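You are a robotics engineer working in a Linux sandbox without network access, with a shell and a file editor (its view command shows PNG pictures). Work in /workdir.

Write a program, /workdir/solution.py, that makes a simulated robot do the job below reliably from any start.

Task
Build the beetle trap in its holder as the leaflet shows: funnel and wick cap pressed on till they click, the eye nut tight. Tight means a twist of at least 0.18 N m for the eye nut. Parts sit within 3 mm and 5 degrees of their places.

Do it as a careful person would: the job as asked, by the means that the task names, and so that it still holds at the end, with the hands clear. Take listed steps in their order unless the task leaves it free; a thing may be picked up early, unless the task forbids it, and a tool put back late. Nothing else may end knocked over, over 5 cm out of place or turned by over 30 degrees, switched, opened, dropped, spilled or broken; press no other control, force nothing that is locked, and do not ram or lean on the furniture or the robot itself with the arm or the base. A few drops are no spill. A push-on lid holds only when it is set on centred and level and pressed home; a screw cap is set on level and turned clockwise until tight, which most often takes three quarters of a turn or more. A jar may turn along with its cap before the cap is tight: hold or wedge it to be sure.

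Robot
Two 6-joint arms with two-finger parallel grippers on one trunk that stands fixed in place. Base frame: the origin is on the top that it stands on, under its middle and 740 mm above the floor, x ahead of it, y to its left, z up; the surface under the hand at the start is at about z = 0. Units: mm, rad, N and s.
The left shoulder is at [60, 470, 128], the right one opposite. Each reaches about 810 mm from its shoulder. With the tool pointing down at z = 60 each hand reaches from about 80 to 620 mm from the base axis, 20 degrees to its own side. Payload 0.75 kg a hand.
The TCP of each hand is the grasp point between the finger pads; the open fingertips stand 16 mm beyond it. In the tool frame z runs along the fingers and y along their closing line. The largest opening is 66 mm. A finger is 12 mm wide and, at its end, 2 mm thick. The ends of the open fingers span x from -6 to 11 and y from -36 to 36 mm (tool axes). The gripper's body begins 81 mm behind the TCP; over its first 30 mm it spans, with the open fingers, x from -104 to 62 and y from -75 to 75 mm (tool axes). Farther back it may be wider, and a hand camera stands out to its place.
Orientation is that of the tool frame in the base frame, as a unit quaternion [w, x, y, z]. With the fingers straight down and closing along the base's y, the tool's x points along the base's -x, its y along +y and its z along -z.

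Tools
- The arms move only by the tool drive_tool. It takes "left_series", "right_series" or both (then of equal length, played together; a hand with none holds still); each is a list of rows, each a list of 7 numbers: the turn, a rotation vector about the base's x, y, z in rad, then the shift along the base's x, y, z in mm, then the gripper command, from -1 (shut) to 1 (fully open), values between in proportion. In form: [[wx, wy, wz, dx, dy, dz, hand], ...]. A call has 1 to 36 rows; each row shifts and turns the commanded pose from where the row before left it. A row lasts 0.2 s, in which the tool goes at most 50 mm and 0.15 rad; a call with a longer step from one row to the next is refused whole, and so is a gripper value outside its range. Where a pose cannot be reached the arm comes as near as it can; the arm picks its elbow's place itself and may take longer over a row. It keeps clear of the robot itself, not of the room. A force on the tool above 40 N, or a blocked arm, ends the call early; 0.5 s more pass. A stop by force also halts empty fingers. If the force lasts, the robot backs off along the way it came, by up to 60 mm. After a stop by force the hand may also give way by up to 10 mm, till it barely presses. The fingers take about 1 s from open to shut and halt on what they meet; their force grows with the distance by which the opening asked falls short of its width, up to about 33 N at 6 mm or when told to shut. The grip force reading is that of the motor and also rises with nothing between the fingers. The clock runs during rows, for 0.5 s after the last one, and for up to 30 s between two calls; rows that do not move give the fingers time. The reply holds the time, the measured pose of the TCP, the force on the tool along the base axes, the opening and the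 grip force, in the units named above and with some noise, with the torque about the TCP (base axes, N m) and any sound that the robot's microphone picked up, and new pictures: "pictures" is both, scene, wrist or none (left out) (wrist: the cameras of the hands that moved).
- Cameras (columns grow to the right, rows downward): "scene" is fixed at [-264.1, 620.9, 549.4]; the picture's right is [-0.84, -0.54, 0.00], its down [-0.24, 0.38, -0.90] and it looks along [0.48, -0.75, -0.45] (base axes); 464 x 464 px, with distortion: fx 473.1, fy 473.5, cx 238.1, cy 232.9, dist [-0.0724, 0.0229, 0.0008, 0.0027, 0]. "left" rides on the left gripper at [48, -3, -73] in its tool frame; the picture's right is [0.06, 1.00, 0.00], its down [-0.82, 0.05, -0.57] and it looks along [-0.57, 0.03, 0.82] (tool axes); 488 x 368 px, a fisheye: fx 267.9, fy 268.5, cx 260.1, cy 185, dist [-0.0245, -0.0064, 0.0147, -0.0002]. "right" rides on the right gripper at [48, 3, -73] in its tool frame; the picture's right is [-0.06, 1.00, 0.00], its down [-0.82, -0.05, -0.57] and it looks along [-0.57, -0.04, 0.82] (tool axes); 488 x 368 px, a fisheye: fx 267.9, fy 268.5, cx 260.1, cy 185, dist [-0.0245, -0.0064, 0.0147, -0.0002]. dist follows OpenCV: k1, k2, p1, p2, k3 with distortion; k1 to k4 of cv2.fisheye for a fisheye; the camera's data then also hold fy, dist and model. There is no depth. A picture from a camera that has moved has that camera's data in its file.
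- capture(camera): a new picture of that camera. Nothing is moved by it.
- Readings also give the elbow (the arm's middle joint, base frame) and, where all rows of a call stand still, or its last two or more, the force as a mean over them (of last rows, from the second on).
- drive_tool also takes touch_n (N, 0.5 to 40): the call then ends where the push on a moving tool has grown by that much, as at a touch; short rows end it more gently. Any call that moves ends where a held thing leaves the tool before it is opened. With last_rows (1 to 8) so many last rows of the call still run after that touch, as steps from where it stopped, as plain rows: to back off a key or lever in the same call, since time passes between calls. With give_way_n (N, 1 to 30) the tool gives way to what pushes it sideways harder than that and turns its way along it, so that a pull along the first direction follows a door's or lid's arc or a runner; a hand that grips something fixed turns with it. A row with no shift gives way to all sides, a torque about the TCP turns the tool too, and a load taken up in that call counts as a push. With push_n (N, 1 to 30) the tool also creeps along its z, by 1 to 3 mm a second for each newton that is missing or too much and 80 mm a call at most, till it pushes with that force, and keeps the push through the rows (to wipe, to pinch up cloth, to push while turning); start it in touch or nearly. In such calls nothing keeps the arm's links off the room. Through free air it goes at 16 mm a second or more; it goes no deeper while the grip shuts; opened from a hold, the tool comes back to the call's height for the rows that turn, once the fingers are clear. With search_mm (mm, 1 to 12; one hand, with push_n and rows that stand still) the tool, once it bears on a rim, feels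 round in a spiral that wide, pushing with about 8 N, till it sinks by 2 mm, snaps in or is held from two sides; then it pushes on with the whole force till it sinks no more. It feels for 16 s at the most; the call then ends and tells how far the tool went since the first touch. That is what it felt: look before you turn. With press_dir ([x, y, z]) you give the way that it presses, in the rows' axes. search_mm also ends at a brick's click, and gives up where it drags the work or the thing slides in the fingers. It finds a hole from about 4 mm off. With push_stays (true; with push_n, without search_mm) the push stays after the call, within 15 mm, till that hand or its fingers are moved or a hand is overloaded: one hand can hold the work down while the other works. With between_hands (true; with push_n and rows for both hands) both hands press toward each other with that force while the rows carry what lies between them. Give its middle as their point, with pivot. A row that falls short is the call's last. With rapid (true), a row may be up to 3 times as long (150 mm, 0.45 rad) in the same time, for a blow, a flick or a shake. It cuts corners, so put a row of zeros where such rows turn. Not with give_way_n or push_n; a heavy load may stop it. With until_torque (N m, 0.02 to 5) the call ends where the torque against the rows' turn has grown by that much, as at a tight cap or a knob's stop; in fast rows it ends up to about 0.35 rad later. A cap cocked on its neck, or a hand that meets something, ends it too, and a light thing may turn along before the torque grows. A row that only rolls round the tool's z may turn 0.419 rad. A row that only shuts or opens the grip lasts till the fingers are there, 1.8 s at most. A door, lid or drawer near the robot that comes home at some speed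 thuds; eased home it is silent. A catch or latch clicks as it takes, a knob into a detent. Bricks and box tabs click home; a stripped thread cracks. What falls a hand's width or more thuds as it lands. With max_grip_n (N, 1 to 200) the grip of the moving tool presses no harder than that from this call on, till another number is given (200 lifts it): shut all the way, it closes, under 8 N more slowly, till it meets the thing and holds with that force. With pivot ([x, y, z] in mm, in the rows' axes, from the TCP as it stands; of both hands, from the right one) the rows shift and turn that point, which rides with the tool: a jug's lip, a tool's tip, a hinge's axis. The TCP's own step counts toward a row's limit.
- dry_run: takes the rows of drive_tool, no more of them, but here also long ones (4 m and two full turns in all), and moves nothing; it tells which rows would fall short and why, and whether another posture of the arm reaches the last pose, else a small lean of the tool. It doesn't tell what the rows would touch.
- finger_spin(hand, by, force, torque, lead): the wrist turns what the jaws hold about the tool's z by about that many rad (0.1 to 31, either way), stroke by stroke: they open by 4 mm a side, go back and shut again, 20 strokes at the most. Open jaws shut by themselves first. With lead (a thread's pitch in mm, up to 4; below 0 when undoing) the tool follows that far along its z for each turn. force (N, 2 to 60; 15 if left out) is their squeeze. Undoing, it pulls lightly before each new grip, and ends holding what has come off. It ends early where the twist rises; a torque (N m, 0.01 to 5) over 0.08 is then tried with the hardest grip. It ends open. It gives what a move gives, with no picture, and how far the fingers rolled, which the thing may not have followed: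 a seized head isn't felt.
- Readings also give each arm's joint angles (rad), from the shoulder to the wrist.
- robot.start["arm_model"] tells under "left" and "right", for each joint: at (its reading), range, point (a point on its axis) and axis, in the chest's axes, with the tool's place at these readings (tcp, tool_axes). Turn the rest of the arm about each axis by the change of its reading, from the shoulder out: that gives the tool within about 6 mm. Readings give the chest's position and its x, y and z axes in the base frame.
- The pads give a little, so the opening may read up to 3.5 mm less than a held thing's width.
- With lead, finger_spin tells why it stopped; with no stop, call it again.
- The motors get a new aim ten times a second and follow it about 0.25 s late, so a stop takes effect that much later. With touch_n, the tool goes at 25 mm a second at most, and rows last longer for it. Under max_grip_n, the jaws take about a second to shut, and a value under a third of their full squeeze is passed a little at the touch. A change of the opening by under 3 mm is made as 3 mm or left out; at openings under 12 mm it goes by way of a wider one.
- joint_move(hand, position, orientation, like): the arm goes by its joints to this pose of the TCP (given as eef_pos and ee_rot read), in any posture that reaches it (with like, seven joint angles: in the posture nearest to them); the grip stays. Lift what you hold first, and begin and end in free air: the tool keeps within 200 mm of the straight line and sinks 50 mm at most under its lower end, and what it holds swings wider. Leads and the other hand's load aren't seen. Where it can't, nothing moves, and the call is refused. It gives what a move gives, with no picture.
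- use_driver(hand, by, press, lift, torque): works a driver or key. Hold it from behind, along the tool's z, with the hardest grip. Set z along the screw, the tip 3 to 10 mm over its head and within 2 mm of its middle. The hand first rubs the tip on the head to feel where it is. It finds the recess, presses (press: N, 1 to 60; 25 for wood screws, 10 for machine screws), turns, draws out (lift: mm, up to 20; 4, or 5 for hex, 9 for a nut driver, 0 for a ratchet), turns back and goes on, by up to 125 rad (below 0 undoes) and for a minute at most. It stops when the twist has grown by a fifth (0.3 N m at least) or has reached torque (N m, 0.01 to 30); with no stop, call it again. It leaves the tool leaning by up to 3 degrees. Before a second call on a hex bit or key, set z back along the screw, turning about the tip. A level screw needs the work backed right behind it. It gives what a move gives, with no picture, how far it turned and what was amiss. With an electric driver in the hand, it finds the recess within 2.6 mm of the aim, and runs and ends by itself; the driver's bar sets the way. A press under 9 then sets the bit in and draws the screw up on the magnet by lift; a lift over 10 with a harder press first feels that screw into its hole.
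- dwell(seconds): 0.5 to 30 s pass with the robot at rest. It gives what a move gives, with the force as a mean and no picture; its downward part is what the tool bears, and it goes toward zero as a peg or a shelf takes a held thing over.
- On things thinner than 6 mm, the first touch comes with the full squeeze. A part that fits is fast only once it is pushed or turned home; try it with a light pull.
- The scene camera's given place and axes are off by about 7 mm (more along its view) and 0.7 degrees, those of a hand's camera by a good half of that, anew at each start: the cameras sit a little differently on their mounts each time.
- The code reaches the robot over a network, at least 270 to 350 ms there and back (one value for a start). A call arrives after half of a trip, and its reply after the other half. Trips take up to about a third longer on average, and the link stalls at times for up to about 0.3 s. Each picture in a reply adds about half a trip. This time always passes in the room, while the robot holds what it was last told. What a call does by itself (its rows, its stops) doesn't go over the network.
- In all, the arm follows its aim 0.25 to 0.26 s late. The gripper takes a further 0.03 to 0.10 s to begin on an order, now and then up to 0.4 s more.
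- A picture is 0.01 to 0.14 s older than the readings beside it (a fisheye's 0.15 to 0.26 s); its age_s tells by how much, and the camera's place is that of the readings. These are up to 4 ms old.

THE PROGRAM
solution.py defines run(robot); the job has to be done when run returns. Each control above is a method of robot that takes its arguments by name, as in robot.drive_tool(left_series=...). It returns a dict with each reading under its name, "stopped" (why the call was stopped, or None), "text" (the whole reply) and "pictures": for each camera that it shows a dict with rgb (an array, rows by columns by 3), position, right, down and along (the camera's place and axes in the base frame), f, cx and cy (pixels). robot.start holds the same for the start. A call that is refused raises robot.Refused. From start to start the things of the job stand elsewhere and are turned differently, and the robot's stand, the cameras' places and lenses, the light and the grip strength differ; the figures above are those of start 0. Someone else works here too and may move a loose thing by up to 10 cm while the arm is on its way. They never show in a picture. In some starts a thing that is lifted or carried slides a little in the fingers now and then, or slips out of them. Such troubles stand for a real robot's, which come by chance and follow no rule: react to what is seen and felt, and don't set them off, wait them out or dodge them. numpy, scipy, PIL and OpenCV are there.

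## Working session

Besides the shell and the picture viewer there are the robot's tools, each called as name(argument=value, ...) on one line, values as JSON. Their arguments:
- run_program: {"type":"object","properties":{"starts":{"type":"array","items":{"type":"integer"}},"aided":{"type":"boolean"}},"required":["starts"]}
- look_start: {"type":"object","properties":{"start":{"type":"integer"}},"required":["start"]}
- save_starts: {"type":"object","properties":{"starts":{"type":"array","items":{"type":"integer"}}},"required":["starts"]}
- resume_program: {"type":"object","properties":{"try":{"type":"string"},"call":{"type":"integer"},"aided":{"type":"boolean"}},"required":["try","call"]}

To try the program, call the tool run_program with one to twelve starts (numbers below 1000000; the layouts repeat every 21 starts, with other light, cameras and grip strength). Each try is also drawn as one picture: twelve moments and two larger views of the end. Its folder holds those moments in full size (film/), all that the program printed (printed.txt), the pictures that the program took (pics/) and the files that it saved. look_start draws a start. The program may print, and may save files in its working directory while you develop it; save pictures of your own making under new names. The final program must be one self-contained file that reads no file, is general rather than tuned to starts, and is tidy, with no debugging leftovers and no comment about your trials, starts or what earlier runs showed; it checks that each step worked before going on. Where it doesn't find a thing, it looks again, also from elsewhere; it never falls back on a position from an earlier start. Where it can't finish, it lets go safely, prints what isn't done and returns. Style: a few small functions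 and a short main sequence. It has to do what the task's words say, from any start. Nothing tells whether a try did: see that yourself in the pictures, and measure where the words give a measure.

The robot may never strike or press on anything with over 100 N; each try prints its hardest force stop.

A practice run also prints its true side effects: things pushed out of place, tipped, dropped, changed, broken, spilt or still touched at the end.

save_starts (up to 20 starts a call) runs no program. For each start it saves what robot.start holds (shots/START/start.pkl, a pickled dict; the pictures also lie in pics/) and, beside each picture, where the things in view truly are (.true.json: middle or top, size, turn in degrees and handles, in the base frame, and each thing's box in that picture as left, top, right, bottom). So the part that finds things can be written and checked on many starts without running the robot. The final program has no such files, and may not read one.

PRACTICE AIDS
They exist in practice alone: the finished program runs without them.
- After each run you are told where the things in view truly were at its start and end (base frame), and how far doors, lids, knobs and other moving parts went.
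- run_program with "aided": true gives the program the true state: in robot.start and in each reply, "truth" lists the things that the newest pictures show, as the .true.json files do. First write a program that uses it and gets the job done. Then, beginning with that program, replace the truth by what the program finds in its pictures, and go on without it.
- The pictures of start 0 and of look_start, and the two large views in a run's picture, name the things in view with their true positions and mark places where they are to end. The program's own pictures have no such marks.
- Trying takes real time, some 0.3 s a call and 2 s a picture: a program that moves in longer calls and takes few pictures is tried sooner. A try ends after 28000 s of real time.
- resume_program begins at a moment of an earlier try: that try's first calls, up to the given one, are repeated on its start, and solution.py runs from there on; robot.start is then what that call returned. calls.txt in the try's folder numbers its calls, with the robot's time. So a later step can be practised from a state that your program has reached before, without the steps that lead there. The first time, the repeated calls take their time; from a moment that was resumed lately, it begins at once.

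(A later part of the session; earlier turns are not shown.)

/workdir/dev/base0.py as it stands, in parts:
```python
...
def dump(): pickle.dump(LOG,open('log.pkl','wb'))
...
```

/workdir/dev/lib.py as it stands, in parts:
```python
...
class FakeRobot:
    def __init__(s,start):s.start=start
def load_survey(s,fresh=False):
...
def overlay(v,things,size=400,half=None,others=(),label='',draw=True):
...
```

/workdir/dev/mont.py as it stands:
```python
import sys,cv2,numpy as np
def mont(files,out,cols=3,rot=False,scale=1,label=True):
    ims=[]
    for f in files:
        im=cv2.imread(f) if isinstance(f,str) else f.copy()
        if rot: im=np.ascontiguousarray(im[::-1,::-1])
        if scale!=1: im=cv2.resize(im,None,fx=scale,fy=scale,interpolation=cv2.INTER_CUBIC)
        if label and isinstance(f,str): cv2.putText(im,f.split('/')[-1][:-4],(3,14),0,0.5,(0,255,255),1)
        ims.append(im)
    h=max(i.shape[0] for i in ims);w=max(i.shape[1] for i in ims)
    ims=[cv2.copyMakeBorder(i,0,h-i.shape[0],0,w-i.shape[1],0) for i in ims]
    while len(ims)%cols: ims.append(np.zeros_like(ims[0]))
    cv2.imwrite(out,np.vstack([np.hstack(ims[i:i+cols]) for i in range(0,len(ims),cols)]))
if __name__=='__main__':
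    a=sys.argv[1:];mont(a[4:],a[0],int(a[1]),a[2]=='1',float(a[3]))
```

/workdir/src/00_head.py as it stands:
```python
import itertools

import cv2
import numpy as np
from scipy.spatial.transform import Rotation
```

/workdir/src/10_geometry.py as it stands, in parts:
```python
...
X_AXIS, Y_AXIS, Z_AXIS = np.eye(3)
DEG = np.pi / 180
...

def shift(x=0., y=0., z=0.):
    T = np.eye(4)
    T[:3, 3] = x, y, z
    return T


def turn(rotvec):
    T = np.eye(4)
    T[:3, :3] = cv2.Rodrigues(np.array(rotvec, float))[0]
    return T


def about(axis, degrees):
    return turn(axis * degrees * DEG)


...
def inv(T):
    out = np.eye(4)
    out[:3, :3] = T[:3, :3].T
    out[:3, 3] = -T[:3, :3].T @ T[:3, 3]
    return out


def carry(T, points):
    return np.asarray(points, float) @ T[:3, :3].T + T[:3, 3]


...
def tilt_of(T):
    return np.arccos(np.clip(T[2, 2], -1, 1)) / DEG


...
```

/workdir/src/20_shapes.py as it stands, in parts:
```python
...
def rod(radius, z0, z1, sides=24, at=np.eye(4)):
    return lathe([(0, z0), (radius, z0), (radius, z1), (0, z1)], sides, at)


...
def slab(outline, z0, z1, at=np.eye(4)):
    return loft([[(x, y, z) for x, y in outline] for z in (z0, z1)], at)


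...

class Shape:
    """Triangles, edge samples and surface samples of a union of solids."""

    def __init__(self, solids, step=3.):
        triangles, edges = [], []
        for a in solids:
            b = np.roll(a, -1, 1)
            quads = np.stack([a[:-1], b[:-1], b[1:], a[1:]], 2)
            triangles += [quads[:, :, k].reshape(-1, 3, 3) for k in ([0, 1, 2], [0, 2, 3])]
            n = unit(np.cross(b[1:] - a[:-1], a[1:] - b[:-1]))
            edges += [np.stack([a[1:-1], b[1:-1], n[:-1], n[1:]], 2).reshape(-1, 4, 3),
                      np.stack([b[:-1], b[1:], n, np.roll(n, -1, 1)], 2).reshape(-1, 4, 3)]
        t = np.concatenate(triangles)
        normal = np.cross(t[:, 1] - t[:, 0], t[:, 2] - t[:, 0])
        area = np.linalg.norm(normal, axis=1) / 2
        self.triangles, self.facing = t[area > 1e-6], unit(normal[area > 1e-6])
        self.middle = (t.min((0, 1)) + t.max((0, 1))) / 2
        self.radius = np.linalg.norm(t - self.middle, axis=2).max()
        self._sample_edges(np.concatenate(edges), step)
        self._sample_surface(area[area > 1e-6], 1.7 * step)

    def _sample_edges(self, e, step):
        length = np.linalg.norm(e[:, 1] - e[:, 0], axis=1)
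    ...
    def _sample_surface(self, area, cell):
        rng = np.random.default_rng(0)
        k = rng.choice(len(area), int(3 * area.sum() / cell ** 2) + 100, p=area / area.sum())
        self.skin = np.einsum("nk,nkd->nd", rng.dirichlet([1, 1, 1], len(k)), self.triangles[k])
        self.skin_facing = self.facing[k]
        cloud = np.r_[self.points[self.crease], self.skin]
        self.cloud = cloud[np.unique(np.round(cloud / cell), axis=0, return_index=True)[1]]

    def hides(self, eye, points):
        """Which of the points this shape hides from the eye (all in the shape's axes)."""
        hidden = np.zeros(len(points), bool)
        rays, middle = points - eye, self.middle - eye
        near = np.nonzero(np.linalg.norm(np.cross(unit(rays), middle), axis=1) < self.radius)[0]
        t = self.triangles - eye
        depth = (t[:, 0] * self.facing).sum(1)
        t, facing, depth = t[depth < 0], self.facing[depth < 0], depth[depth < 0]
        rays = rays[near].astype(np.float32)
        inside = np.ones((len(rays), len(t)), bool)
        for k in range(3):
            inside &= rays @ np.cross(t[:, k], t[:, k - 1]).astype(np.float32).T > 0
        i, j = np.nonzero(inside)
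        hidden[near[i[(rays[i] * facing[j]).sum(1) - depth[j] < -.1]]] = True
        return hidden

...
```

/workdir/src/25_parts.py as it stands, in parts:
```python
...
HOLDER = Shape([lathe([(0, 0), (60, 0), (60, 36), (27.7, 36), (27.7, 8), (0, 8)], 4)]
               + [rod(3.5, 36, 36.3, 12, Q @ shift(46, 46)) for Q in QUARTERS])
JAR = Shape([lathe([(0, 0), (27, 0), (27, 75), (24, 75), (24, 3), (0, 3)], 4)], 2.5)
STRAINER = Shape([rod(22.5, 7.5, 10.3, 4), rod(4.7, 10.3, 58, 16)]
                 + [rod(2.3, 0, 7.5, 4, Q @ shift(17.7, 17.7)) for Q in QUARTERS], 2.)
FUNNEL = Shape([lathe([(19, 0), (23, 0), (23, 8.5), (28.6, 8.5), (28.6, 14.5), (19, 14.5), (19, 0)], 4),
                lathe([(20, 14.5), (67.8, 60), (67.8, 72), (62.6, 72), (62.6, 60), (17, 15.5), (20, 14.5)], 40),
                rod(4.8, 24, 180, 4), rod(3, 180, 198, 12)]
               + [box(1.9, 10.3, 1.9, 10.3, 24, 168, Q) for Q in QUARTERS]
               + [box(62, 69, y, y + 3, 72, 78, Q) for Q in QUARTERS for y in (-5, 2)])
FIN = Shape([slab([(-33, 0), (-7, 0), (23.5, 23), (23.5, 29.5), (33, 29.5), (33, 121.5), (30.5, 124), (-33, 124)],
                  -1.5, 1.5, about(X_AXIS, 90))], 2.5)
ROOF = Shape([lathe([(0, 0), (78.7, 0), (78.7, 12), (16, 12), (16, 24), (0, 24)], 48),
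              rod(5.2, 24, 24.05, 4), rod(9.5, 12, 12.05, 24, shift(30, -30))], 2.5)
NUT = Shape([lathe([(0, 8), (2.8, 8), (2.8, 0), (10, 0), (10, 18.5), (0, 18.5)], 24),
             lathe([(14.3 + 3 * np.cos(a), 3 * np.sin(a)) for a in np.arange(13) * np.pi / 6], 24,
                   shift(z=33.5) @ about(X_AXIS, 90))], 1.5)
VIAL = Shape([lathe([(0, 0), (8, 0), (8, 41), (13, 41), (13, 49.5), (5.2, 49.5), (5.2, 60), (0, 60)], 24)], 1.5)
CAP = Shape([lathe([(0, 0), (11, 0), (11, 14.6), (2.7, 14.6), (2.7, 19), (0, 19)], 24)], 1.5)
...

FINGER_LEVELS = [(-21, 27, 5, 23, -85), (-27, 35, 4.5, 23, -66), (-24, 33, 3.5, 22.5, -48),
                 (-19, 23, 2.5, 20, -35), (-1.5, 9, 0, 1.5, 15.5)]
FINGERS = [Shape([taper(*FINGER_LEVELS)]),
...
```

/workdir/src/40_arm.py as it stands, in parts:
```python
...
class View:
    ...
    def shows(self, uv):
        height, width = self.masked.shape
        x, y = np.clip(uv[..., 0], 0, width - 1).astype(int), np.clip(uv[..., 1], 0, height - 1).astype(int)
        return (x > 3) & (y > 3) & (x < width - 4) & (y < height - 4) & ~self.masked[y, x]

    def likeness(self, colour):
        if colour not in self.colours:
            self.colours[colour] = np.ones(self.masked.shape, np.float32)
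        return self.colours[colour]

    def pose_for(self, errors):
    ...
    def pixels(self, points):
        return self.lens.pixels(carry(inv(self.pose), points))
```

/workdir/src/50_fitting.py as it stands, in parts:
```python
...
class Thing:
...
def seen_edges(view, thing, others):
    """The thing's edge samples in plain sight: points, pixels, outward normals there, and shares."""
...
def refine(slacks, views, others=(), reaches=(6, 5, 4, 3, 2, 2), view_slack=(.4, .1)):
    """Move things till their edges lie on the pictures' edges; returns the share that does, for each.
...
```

View /workdir/m.png

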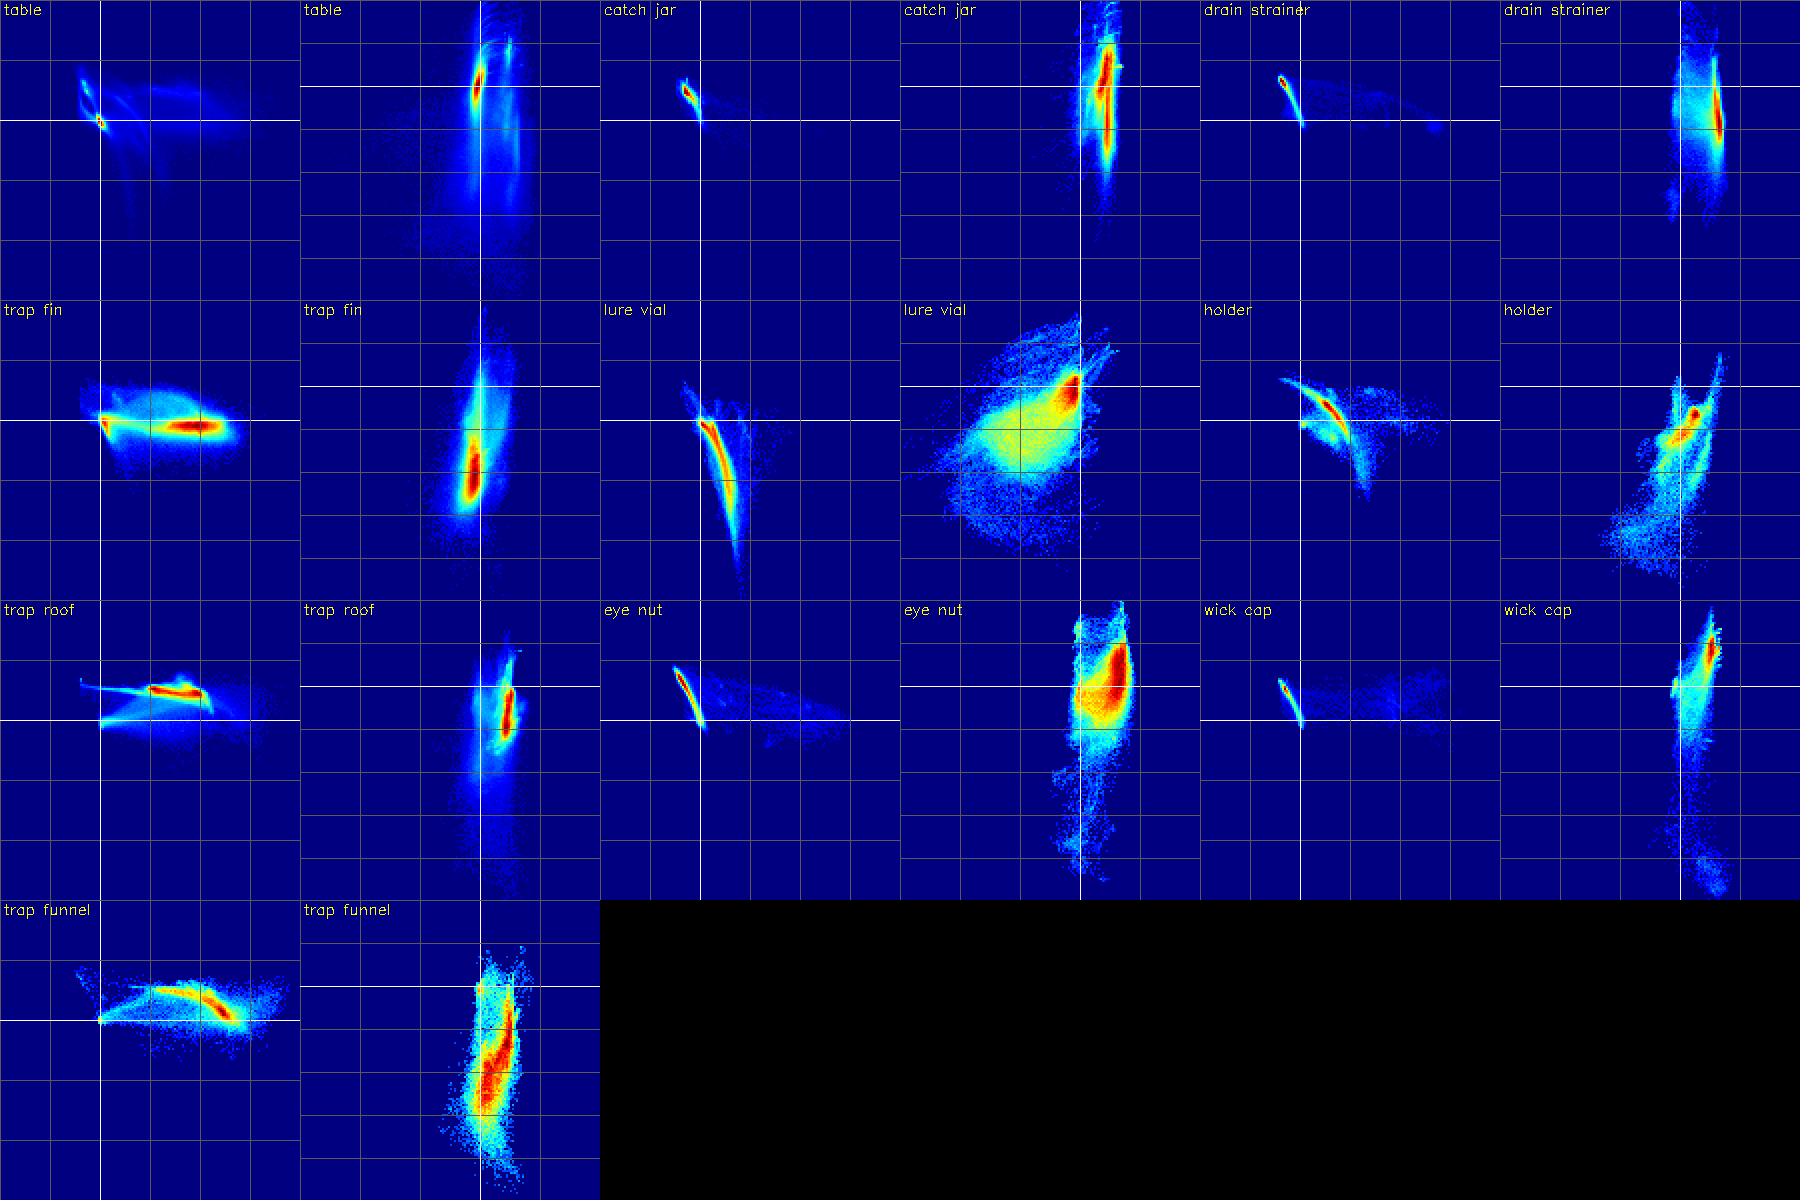

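```bash
cd /workdir; python - <<'E'
import re
p='src/40_arm.py';s=open(p).read()
s=s.replace('''        if colour not in self.colours:
            self.colours[colour] = np.ones(self.masked.shape, np.float32)
        return self.colours[colour]
''','''        """How much each pixel looks like the colour, judged against the wood."""
        if not self.colours:
            r, b = np.moveaxis(self.chroma - self.arm.wood, 2, 0).astype(np.float32)
            red = ramp(r + 1.5 * b, .42, .62) * ramp(r, .1, .3)
            lit = ramp(self.log[..., 1] - np.median(self.log[~self.masked][::7, 1]), -1.2, -.8)
            self.colours = dict(red=red, brown=ramp(r + b, .08, .2) * ramp(r, .08, .18) * (1 - red),
                                amber=ramp(-b, .1, .28) * ramp(r + b, .2, .05),
                                pale=ramp(b - r, .13, .27) * ramp(r, .1, 0) * lit)
        return self.colours[colour]
''')
open(p,'w').write(s)
p='src/10_geometry.py';s=open(p).read()
s=s.replace('''def shift(x=0.''','''def ramp(value, none, full):
    return np.clip((value - none) / (full - none), 0, 1)


def shift(x=0.''')
open(p,'w').write(s)
p='src/25_parts.py';s=open(p).read()
s=s.replace('''[(-21, 27, 5, 23, -85), (-27, 35, 4.5, 23, -66), (-24, 33, 3.5, 22.5, -48),
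                 (-19, 23, 2.5, 20, -35), (-1.5, 9, 0, 1.5, 15.5)]''','''[(-21, 25, 6, 23, -85), (-27, 32, 5.5, 23, -66), (-24, 30, 4.5, 22.5, -48),
                 (-19, 22, 3, 20, -35), (-1.5, 9, 0, 1.5, 15.5)]''')
open(p,'w').write(s)
E
cat > src/55_search.py <<'E'


# ---------------------------------------------------------------- searching for things

RANDOM = np.random.default_rng(1)
TABLE = np.array([[-60., -680.], [580., 420.]])


def resting(shape, tilt=0., spin=0., floor=0.):
    """The shape's pose when it rests, so tilted, with its middle over the origin."""
    T = about(X_AXIS, tilt) @ about(Z_AXIS, spin) @ shift(*-shape.middle)
    return shift(z=floor - carry(T, shape.points)[:, 2].min()) @ T


def colour_maps(views, colour, others):
    """For each view: the colour's likeness and a weight, nil where other things are in the way."""
    maps = []
    for view in views:
        free = (~view.masked).astype(np.uint8)
        for other in [*others, *view.hands]:
            points = carry(inv(view.pose) @ other.pose, other.shape.cloud)
            if points[:, 2].min() > 5:
                cv2.fillConvexPoly(free, cv2.convexHull(view.lens.pixels(points).astype(np.int32)), 0)
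        maps.append((view, np.dstack([view.likeness(colour) * free, free]).astype(np.float32)))
    return maps


def occupancy(maps, points):
    """In what share of the views each point shows in the colour."""
    sums = np.zeros((*points.shape[:2], 2), np.float32)
    for view, image in maps:
        local = carry(inv(view.pose), points).astype(np.float32)
        weight = np.minimum(1, (350 ** 2 / (local ** 2).sum(2)) ** 2)
        sums += cv2.remap(image, view.lens.pixels(local).astype(np.float32), None, cv2.INTER_LINEAR) * weight[..., None]
    return sums[..., 0] / (sums[..., 1] + .15)


def outline_scores(maps, shape, rest, places):
    """How well the colour fills the shape, and no more than it, at each place (x, y, yaw)."""
    core, halo = carry(rest, shape.core), carry(rest, shape.halo)
    local = np.r_[core, halo[halo[:, 2] > 0]]
    flat = (local[:, 0] + 1j * local[:, 1]) * np.exp(1j * places[:, 2:]) + places[:, :1] + 1j * places[:, 1:2]
    filled = occupancy(maps, np.dstack([flat.real, flat.imag, local[:, 2] + 0 * flat.real]))
    return filled[:, :len(core)].mean(1) - (filled[:, len(core):] ** 2).mean(1)


def likely_poses(maps, shape, rest, area, count=3):
    """The best few poses, well apart, for a shape that rests so within the area."""
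    step = np.clip(shape.radius / 4, 4, 14)
    cells = np.dstack(np.meshgrid(*[np.arange(low, high, step) for low, high in area.T]))
    heights = np.percentile(carry(rest, shape.core)[:, 2], [20, 60])
    filled = np.mean([occupancy(maps, np.dstack([cells, 0 * cells[..., 0] + z])) for z in heights], 0)
    filled = cv2.GaussianBlur(filled, (0, 0), 1.2)
    cells = cells[filled > .45 * filled.max()]
    if not len(cells):
        return []
    places = np.c_[cells[RANDOM.integers(len(cells), size=1200)], RANDOM.uniform(0, 2 * np.pi, 1200)]
    scores, found = outline_scores(maps, shape, rest, places), []
    while len(found) < count and len(places) and scores.max() > max([.1] + [.4 * f[0] for f in found]):
        near = np.linalg.norm(places[:, :2] - places[scores.argmax(), :2], axis=1) < .6 * shape.radius + 8
        best = places[near][np.argsort(-scores[near])[:8]]
        for size in (1, .7, .45, .3, .15):
            tries = np.r_[best, np.repeat(best, 14, 0)]
            tries[len(best):] += RANDOM.normal(size=(14 * len(best), 3)) * [step, step, .5] * size
            tried = outline_scores(maps, shape, rest, tries)
            best = tries[np.argsort(-tried)[:8]]
        found.append((tried.max(), shift(*best[0, :2]) @ turn([0, 0, best[0, 2]]) @ rest))
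        places, scores = places[~near], scores[~near]
    return found


def facing(views, point, count=8):
    """The nearest of the views that show the point."""
    views = [view for view in views if view.shows(view.pixels(point))]
    return sorted(views, key=lambda view: np.linalg.norm(view.pose[:3, 3] - point))[:count]


def search(thing, rests, views, others, area=TABLE):
    """Candidates for the thing, best first: a merit up to 1, and a pose."""
    maps, found = colour_maps(views, thing.colour, others), []
    tries = sorted((f for rest in rests for f in likely_poses(maps, thing.shape, rest, area)), key=lambda f: -f[0])
    for score, pose in tries[:4]:
        if score > .55 * tries[0][0]:
            trial = Thing(thing.name, thing.shape, thing.colour, pose)
            support = refine({trial: (6, .5, .5, 10)}, facing(views, trial.middle), others)[trial]
            found.append((np.sqrt(score * support), trial.pose, score, support))
    return sorted(found, key=lambda f: -f[0])
E
python - <<'E'
p='/workdir/src/20_shapes.py';s=open(p).read()
s=s.replace('''    def __init__(self, solids, step=3.):''','''    def __init__(self, solids, step=3., holes=()):''')
s=s.replace('''        self._sample_surface(area[area > 1e-6], 1.7 * step)
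''','''        self._sample_surface(area[area > 1e-6], 1.7 * step)
        self._sample_halo(holes)
''')
s=s.replace('''    def hides(self, eye, points):
        """Which''','''    def _sample_halo(self, holes):
        """Evenly spread points just within the shape, and some way outside it."""
        margin = np.clip(.18 * self.radius, 4.5, 12)
        self.core = spread(self.skin - self.skin_facing, 50)
        around = self.skin + margin * self.skin_facing
        around = around[cKDTree(self.skin).query(around)[0] > .9 * margin]
        self.halo = np.array([*spread(around, 70), *holes])

    def hides(self, eye, points):
        """Which''')
s=s.replace('''class Shape:''','''def spread(points, count):
    """So many of the points, as far from each other as may be."""
    chosen, distance = [], np.full(len(points), np.inf)
    for _ in range(count):
        chosen.append(points[distance.argmax()])
        distance = np.minimum(distance, ((points - chosen[-1]) ** 2).sum(1))
    return np.array(chosen)


class Shape:''')
open(p,'w').write(s)
p='/workdir/src/00_head.py';s=open(p).read()
s=s.replace("from scipy.spatial.transform","from scipy.spatial import cKDTree\nfrom scipy.spatial.transform")
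open(p,'w').write(s)
p='/workdir/src/25_parts.py';s=open(p).read()
s=s.replace("rod(9.5, 12, 12.05, 24, shift(30, -30))], 2.5)","rod(9.5, 12, 12.05, 24, shift(30, -30))], 2.5,\n             holes=rod(5, 11, 12, 8, shift(30, -30))[2])")
s=s.replace("ROOF = Shape","FIN_ROW = Shape([FIN_SOLID + [0, y, 0] for y in (-67.5, -22.5, 22.5, 67.5)], 4.)\nROOF = Shape")
s=s.replace('''FIN = Shape([slab([(-33, 0), (-7, 0), (23.5, 23), (23.5, 29.5), (33, 29.5), (33, 121.5), (30.5, 124), (-33, 124)],
                  -1.5, 1.5, about(X_AXIS, 90))], 2.5)''','''FIN_SOLID = slab([(-33, 0), (-7, 0), (23.5, 23), (23.5, 29.5), (33, 29.5), (33, 121.5), (30.5, 124), (-33, 124)],
                 -1.5, 1.5, about(X_AXIS, 90))
FIN = Shape([FIN_SOLID], 2.5)''')
open(p,'w').write(s)
E
cat > dev/t3.py <<'E'
exec(open('/workdir/dev/lib.py').read())
K=[('trap roof',ROOF,'red',[resting(ROOF)]),('fins',FIN_ROW,'red',[resting(FIN_ROW,floor=8)]),('trap funnel',FUNNEL,'red',[resting(FUNNEL),resting(FUNNEL,54)]),
('holder',HOLDER,'brown',[resting(HOLDER)]),('catch jar',JAR,'pale',[resting(JAR)]),('drain strainer',STRAINER,'pale',[resting(STRAINER)]),('eye nut',NUT,'pale',[resting(NUT,104)]),
('wick cap',CAP,'pale',[resting(CAP)]),('lure vial',VIAL,'amber',[resting(VIAL),resting(VIAL,floor=8)])]
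for s in eval(sys.argv[1]):
    arms,views,truth=load_survey(s);known=[];out={};print('start',s)
    for n,sh,col,rests in K:
        t0=time.time();th=Thing(n,sh,col);f=search(th,rests,views,known)
        tr=[t for t in truth if t['name']==(n if n!='fins' else 'trap fin')]
        if not f:print(n,'none');continue
        th.pose=f[0][1];known.append(th);out[n]=th.pose
        yaw=np.arctan2(th.pose[1,0],th.pose[0,0])/DEG
        err=(np.round(th.middle-np.mean([t['centre'] for t in tr],0),1),round((yaw-tr[0]['yaw']+180)%360-180,1),round(tilt_of(th.pose)-tr[0]['tilt'],1)) if tr else (th.middle,round(yaw,1))
        print(' ',n[:12].ljust(12),*err,[tuple(float(round(x,2)) for x in (c[0],c[2],c[3])) for c in f[:3]],round(time.time()-t0,1))
    pickle.dump(out,open(f'data/found{s}.pkl','wb'))
E
export OMP_NUM_THREADS=1 OPENBLAS_NUM_THREADS=1; time python dev/t3.py "[0,1,2]"
```

```text
start 0
  trap roof    [-3.5  2.1 -0.9] 0.6 0.2 [(0.68, 0.5400000214576721, 0.84), (0.25, 0.33000001311302185, 0.19), (0.22, 0.3100000023841858, 0.15)] 1.0
  fins         [-7.8  0.4 -1. ] -180.0 0.4 [(0.46, 0.4300000071525574, 0.49), (0.23, 0.2800000011920929, 0.18), (0.23, 0.2800000011920929, 0.18)] 0.9
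  trap funnel  [-5.2  1.9 -0.7] -89.1 0.1 [(0.6, 0.5, 0.72), (0.28, 0.3400000035762787, 0.23), (0.27, 0.3400000035762787, 0.22)] 2.1
  holder       [283.9  -39.04  16.48] -89.5 [(0.61, 0.5299999713897705, 0.7)] 0.5
  catch jar    [-7.5 -0.9 -0.8] -179.8 0.5 [(0.62, 0.5, 0.77), (0.31, 0.3499999940395355, 0.28), (0.23, 0.3400000035762787, 0.15)] 0.9
  drain strain [-7.   1.3 -0.4] -89.7 0.2 [(0.56, 0.4000000059604645, 0.79), (0.32, 0.3199999928474426, 0.32), (0.24, 0.3199999928474426, 0.18)] 0.9
  eye nut      [-311.1  295.6    0.2] 111.5 -0.0 [(0.36, 0.38999998569488525, 0.33), (0.35, 0.4300000071525574, 0.29), (0.28, 0.3799999952316284, 0.2)] 0.9
  wick cap     [-3.4  0.7 -0.7] -146.5 0.3 [(0.78, 0.7300000190734863, 0.82), (0.56, 0.6000000238418579, 0.52), (0.4, 0.4099999964237213, 0.39)] 1.0
  lure vial    [-8.2  1.2 -0.4] -45.4 0.3 [(0.68, 0.6800000071525574, 0.68), (0.6, 0.6200000047683716, 0.58)] 1.0
start 1
  trap roof    [-0.7 -1.7 -0.9] 0.2 0.2 [(0.65, 0.5400000214576721, 0.79), (0.27, 0.3400000035762787, 0.22), (0.23, 0.3100000023841858, 0.17)] 0.9
  fins         [ 3.1 -2.1 -1.2] 179.0 0.1 [(0.42, 0.3700000047683716, 0.49), (0.42, 0.3499999940395355, 0.49), (0.22, 0.25999999046325684, 0.19)] 0.9
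  trap funnel  [ 0.7 -2.  -0.8] -90.5 0.1 [(0.57, 0.4699999988079071, 0.7), (0.33, 0.3799999952316284, 0.28), (0.32, 0.3700000047683716, 0.28)] 2.2
  holder       [241.65 -92.61  16.45] 179.6 [(0.56, 0.5099999904632568, 0.61), (0.55, 0.49000000953674316, 0.61)] 0.7
  catch jar    [ 3.1 -2.9 -0.5] 90.4 0.3 [(0.65, 0.5699999928474426, 0.73), (0.26, 0.3400000035762787, 0.21), (0.06, 0.3799999952316284, 0.01)] 0.9
  drain strain [-246.3  396.2    0.4] -176.6 0.1 [(0.3, 0.3499999940395355, 0.26), (0.27, 0.33000001311302185, 0.22), (0.12, 0.3199999928474426, 0.04)] 0.8
  eye nut      [440.9  15.9  -0.3] 146.5 -0.0 [(0.3, 0.41999998688697815, 0.22), (0.25, 0.3700000047683716, 0.16), (0.18, 0.41999998688697815, 0.07)] 0.9
  wick cap     [ 0.9 -1.2 -0.5] -153.4 0.2 [(0.73, 0.6899999976158142, 0.76), (0.43, 0.4699999988079071, 0.38), (0.21, 0.46000000834465027, 0.1)] 1.0
  lure vial    [ 1.7 -1.6 -0.1] -25.2 0.3 [(0.55, 0.5400000214576721, 0.57), (0.49, 0.4399999976158142, 0.55)] 1.0
start 2
  trap roof    [ 7.8  0.4 -0.5] -0.5 0.1 [(0.66, 0.5299999713897705, 0.83), (0.29, 0.3499999940395355, 0.24)] 0.8
  fins         [ 8.   0.  -1.7] 179.8 0.3 [(0.46, 0.4300000071525574, 0.5)] 0.6
  trap funnel  [ 7.8  0.1 -0.5] 71.2 0.3 [(0.48, 0.3799999952316284, 0.6), (0.28, 0.3400000035762787, 0.23), (0.27, 0.33000001311302185, 0.23)] 2.4
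  holder       [ 298.05 -139.87   16.5 ] 180.0 [(0.55, 0.5, 0.61), (0.55, 0.5, 0.61), (0.54, 0.47999998927116394, 0.61)] 1.0
  catch jar    [ 7.7 -0.4 -0.3] -0.3 0.3 [(0.57, 0.49000000953674316, 0.68), (0.28, 0.3499999940395355, 0.23), (0.19, 0.33000001311302185, 0.11)] 0.9
  drain strain [ 9.  -0.4 -1.2] 90.0 0.5 [(0.52, 0.4099999964237213, 0.67), (0.32, 0.3700000047683716, 0.29), (0.27, 0.33000001311302185, 0.21)] 0.9
  eye nut      [ 9.1  0.8 -0.3] 5.4 1.6 [(0.64, 0.6100000143051147, 0.67), (0.38, 0.47999998927116394, 0.31), (0.38, 0.5099999904632568, 0.28)] 1.0
  wick cap     [ 7.7  1.  -0.7] 40.6 0.4 [(0.74, 0.7099999785423279, 0.77), (0.41, 0.47999998927116394, 0.35), (0.27, 0.4099999964237213, 0.18)] 1.1
  lure vial    [ 8.1  0.3 -0.1] 113.6 0.5 [(0.49, 0.5, 0.48), (0.43, 0.4000000059604645, 0.46)] 1.0
real	0m30.879s
user	0m29.138s
sys	0m0.971s
```

```bash
cd /workdir; cat > dev/t4.py <<'E'
exec(open('/workdir/dev/lib.py').read())
for s in range(21):
    arms,views,truth=load_survey(s)
    print(s,[(t['name'][-7:],t['centre'][:2],t['yaw']) for t in truth if t['name'] in('trap leaflet','fin rack')])
ims=[]
for s in (0,3):
    arms,views,truth=load_survey(s);T={t['name']:t for t in truth}
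    for n,sh,off in(('fin rack',RACK,24),('trap leaflet',LEAFLET,0)):
        t=T[n];th=Thing(n,sh,'pale',shift(*t['centre'][:2])@about(Z_AXIS,t['yaw']+90)@shift(off)@shift(0))
        th.pose[0,3]-=6*(s==0)
        V=sorted(views,key=lambda v:-len(seen_edges(v,th,[])[0])/np.linalg.norm(v.pose[:3,3]-th.middle))[:4]
        ims+=[overlay(v,[th],440) for v in V]
mont(ims,'m.png',4)
E
python dev/t4.py
```

```text
0 [('in rack', [234.0, 165.0], -99.0), ('leaflet', [624.0, -81.0], -90.0)]
1 [('in rack', [189.0, 200.0], -73.0), ('leaflet', [482.0, -185.0], -85.0)]
2 [('in rack', [309.0, 54.0], -88.0), ('leaflet', [563.0, -16.0], -80.0)]
3 [('in rack', [281.0, 163.0], -93.0), ('leaflet', [576.0, 77.0], -91.0)]
4 [('in rack', [256.0, 122.0], -116.0), ('leaflet', [589.0, -196.0], -100.0)]
5 [('in rack', [289.0, 123.0], -102.0), ('leaflet', [635.0, -143.0], -100.0)]
6 [('in rack', [341.0, 97.0], -67.0), ('leaflet', [617.0, -174.0], -95.0)]
7 [('in rack', [146.0, 145.0], -101.0), ('leaflet', [601.0, -154.0], -86.0)]
8 [('in rack', [235.0, 126.0], -75.0), ('leaflet', [609.0, -192.0], -100.0)]
9 [('in rack', [375.0, 83.0], -124.0), ('leaflet', [639.0, -139.0], -78.0)]
10 [('in rack', [167.0, 166.0], -101.0), ('leaflet', [613.0, -19.0], -86.0)]
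11 [('in rack', [71.0, 185.0], -71.0), ('leaflet', [495.0, -28.0], -90.0)]
12 [('in rack', [270.0, 168.0], -89.0), ('leaflet', [514.0, -193.0], -90.0)]
13 [('in rack', [398.0, 137.0], -70.0), ('leaflet', [616.0, -219.0], -104.0)]
14 [('in rack', [297.0, 129.0], -89.0), ('leaflet', [645.0, -159.0], -87.0)]
15 [('in rack', [322.0, 140.0], -59.0), ('leaflet', [618.0, -40.0], -93.0)]
16 [('in rack', [368.0, 138.0], -124.0), ('leaflet', [633.0, -110.0], -82.0)]
17 [('in rack', [196.0, 185.0], -118.0), ('leaflet', [651.0, -163.0], -102.0)]
18 [('in rack', [312.0, 107.0], -104.0), ('leaflet', [565.0, -63.0], -91.0)]
19 [('in rack', [233.0, 174.0], -87.0), ('leaflet', [615.0, -42.0], -107.0)]
20 [('in rack', [267.0, 173.0], -91.0), ('leaflet', [608.0, -162.0], -94.0)]
```

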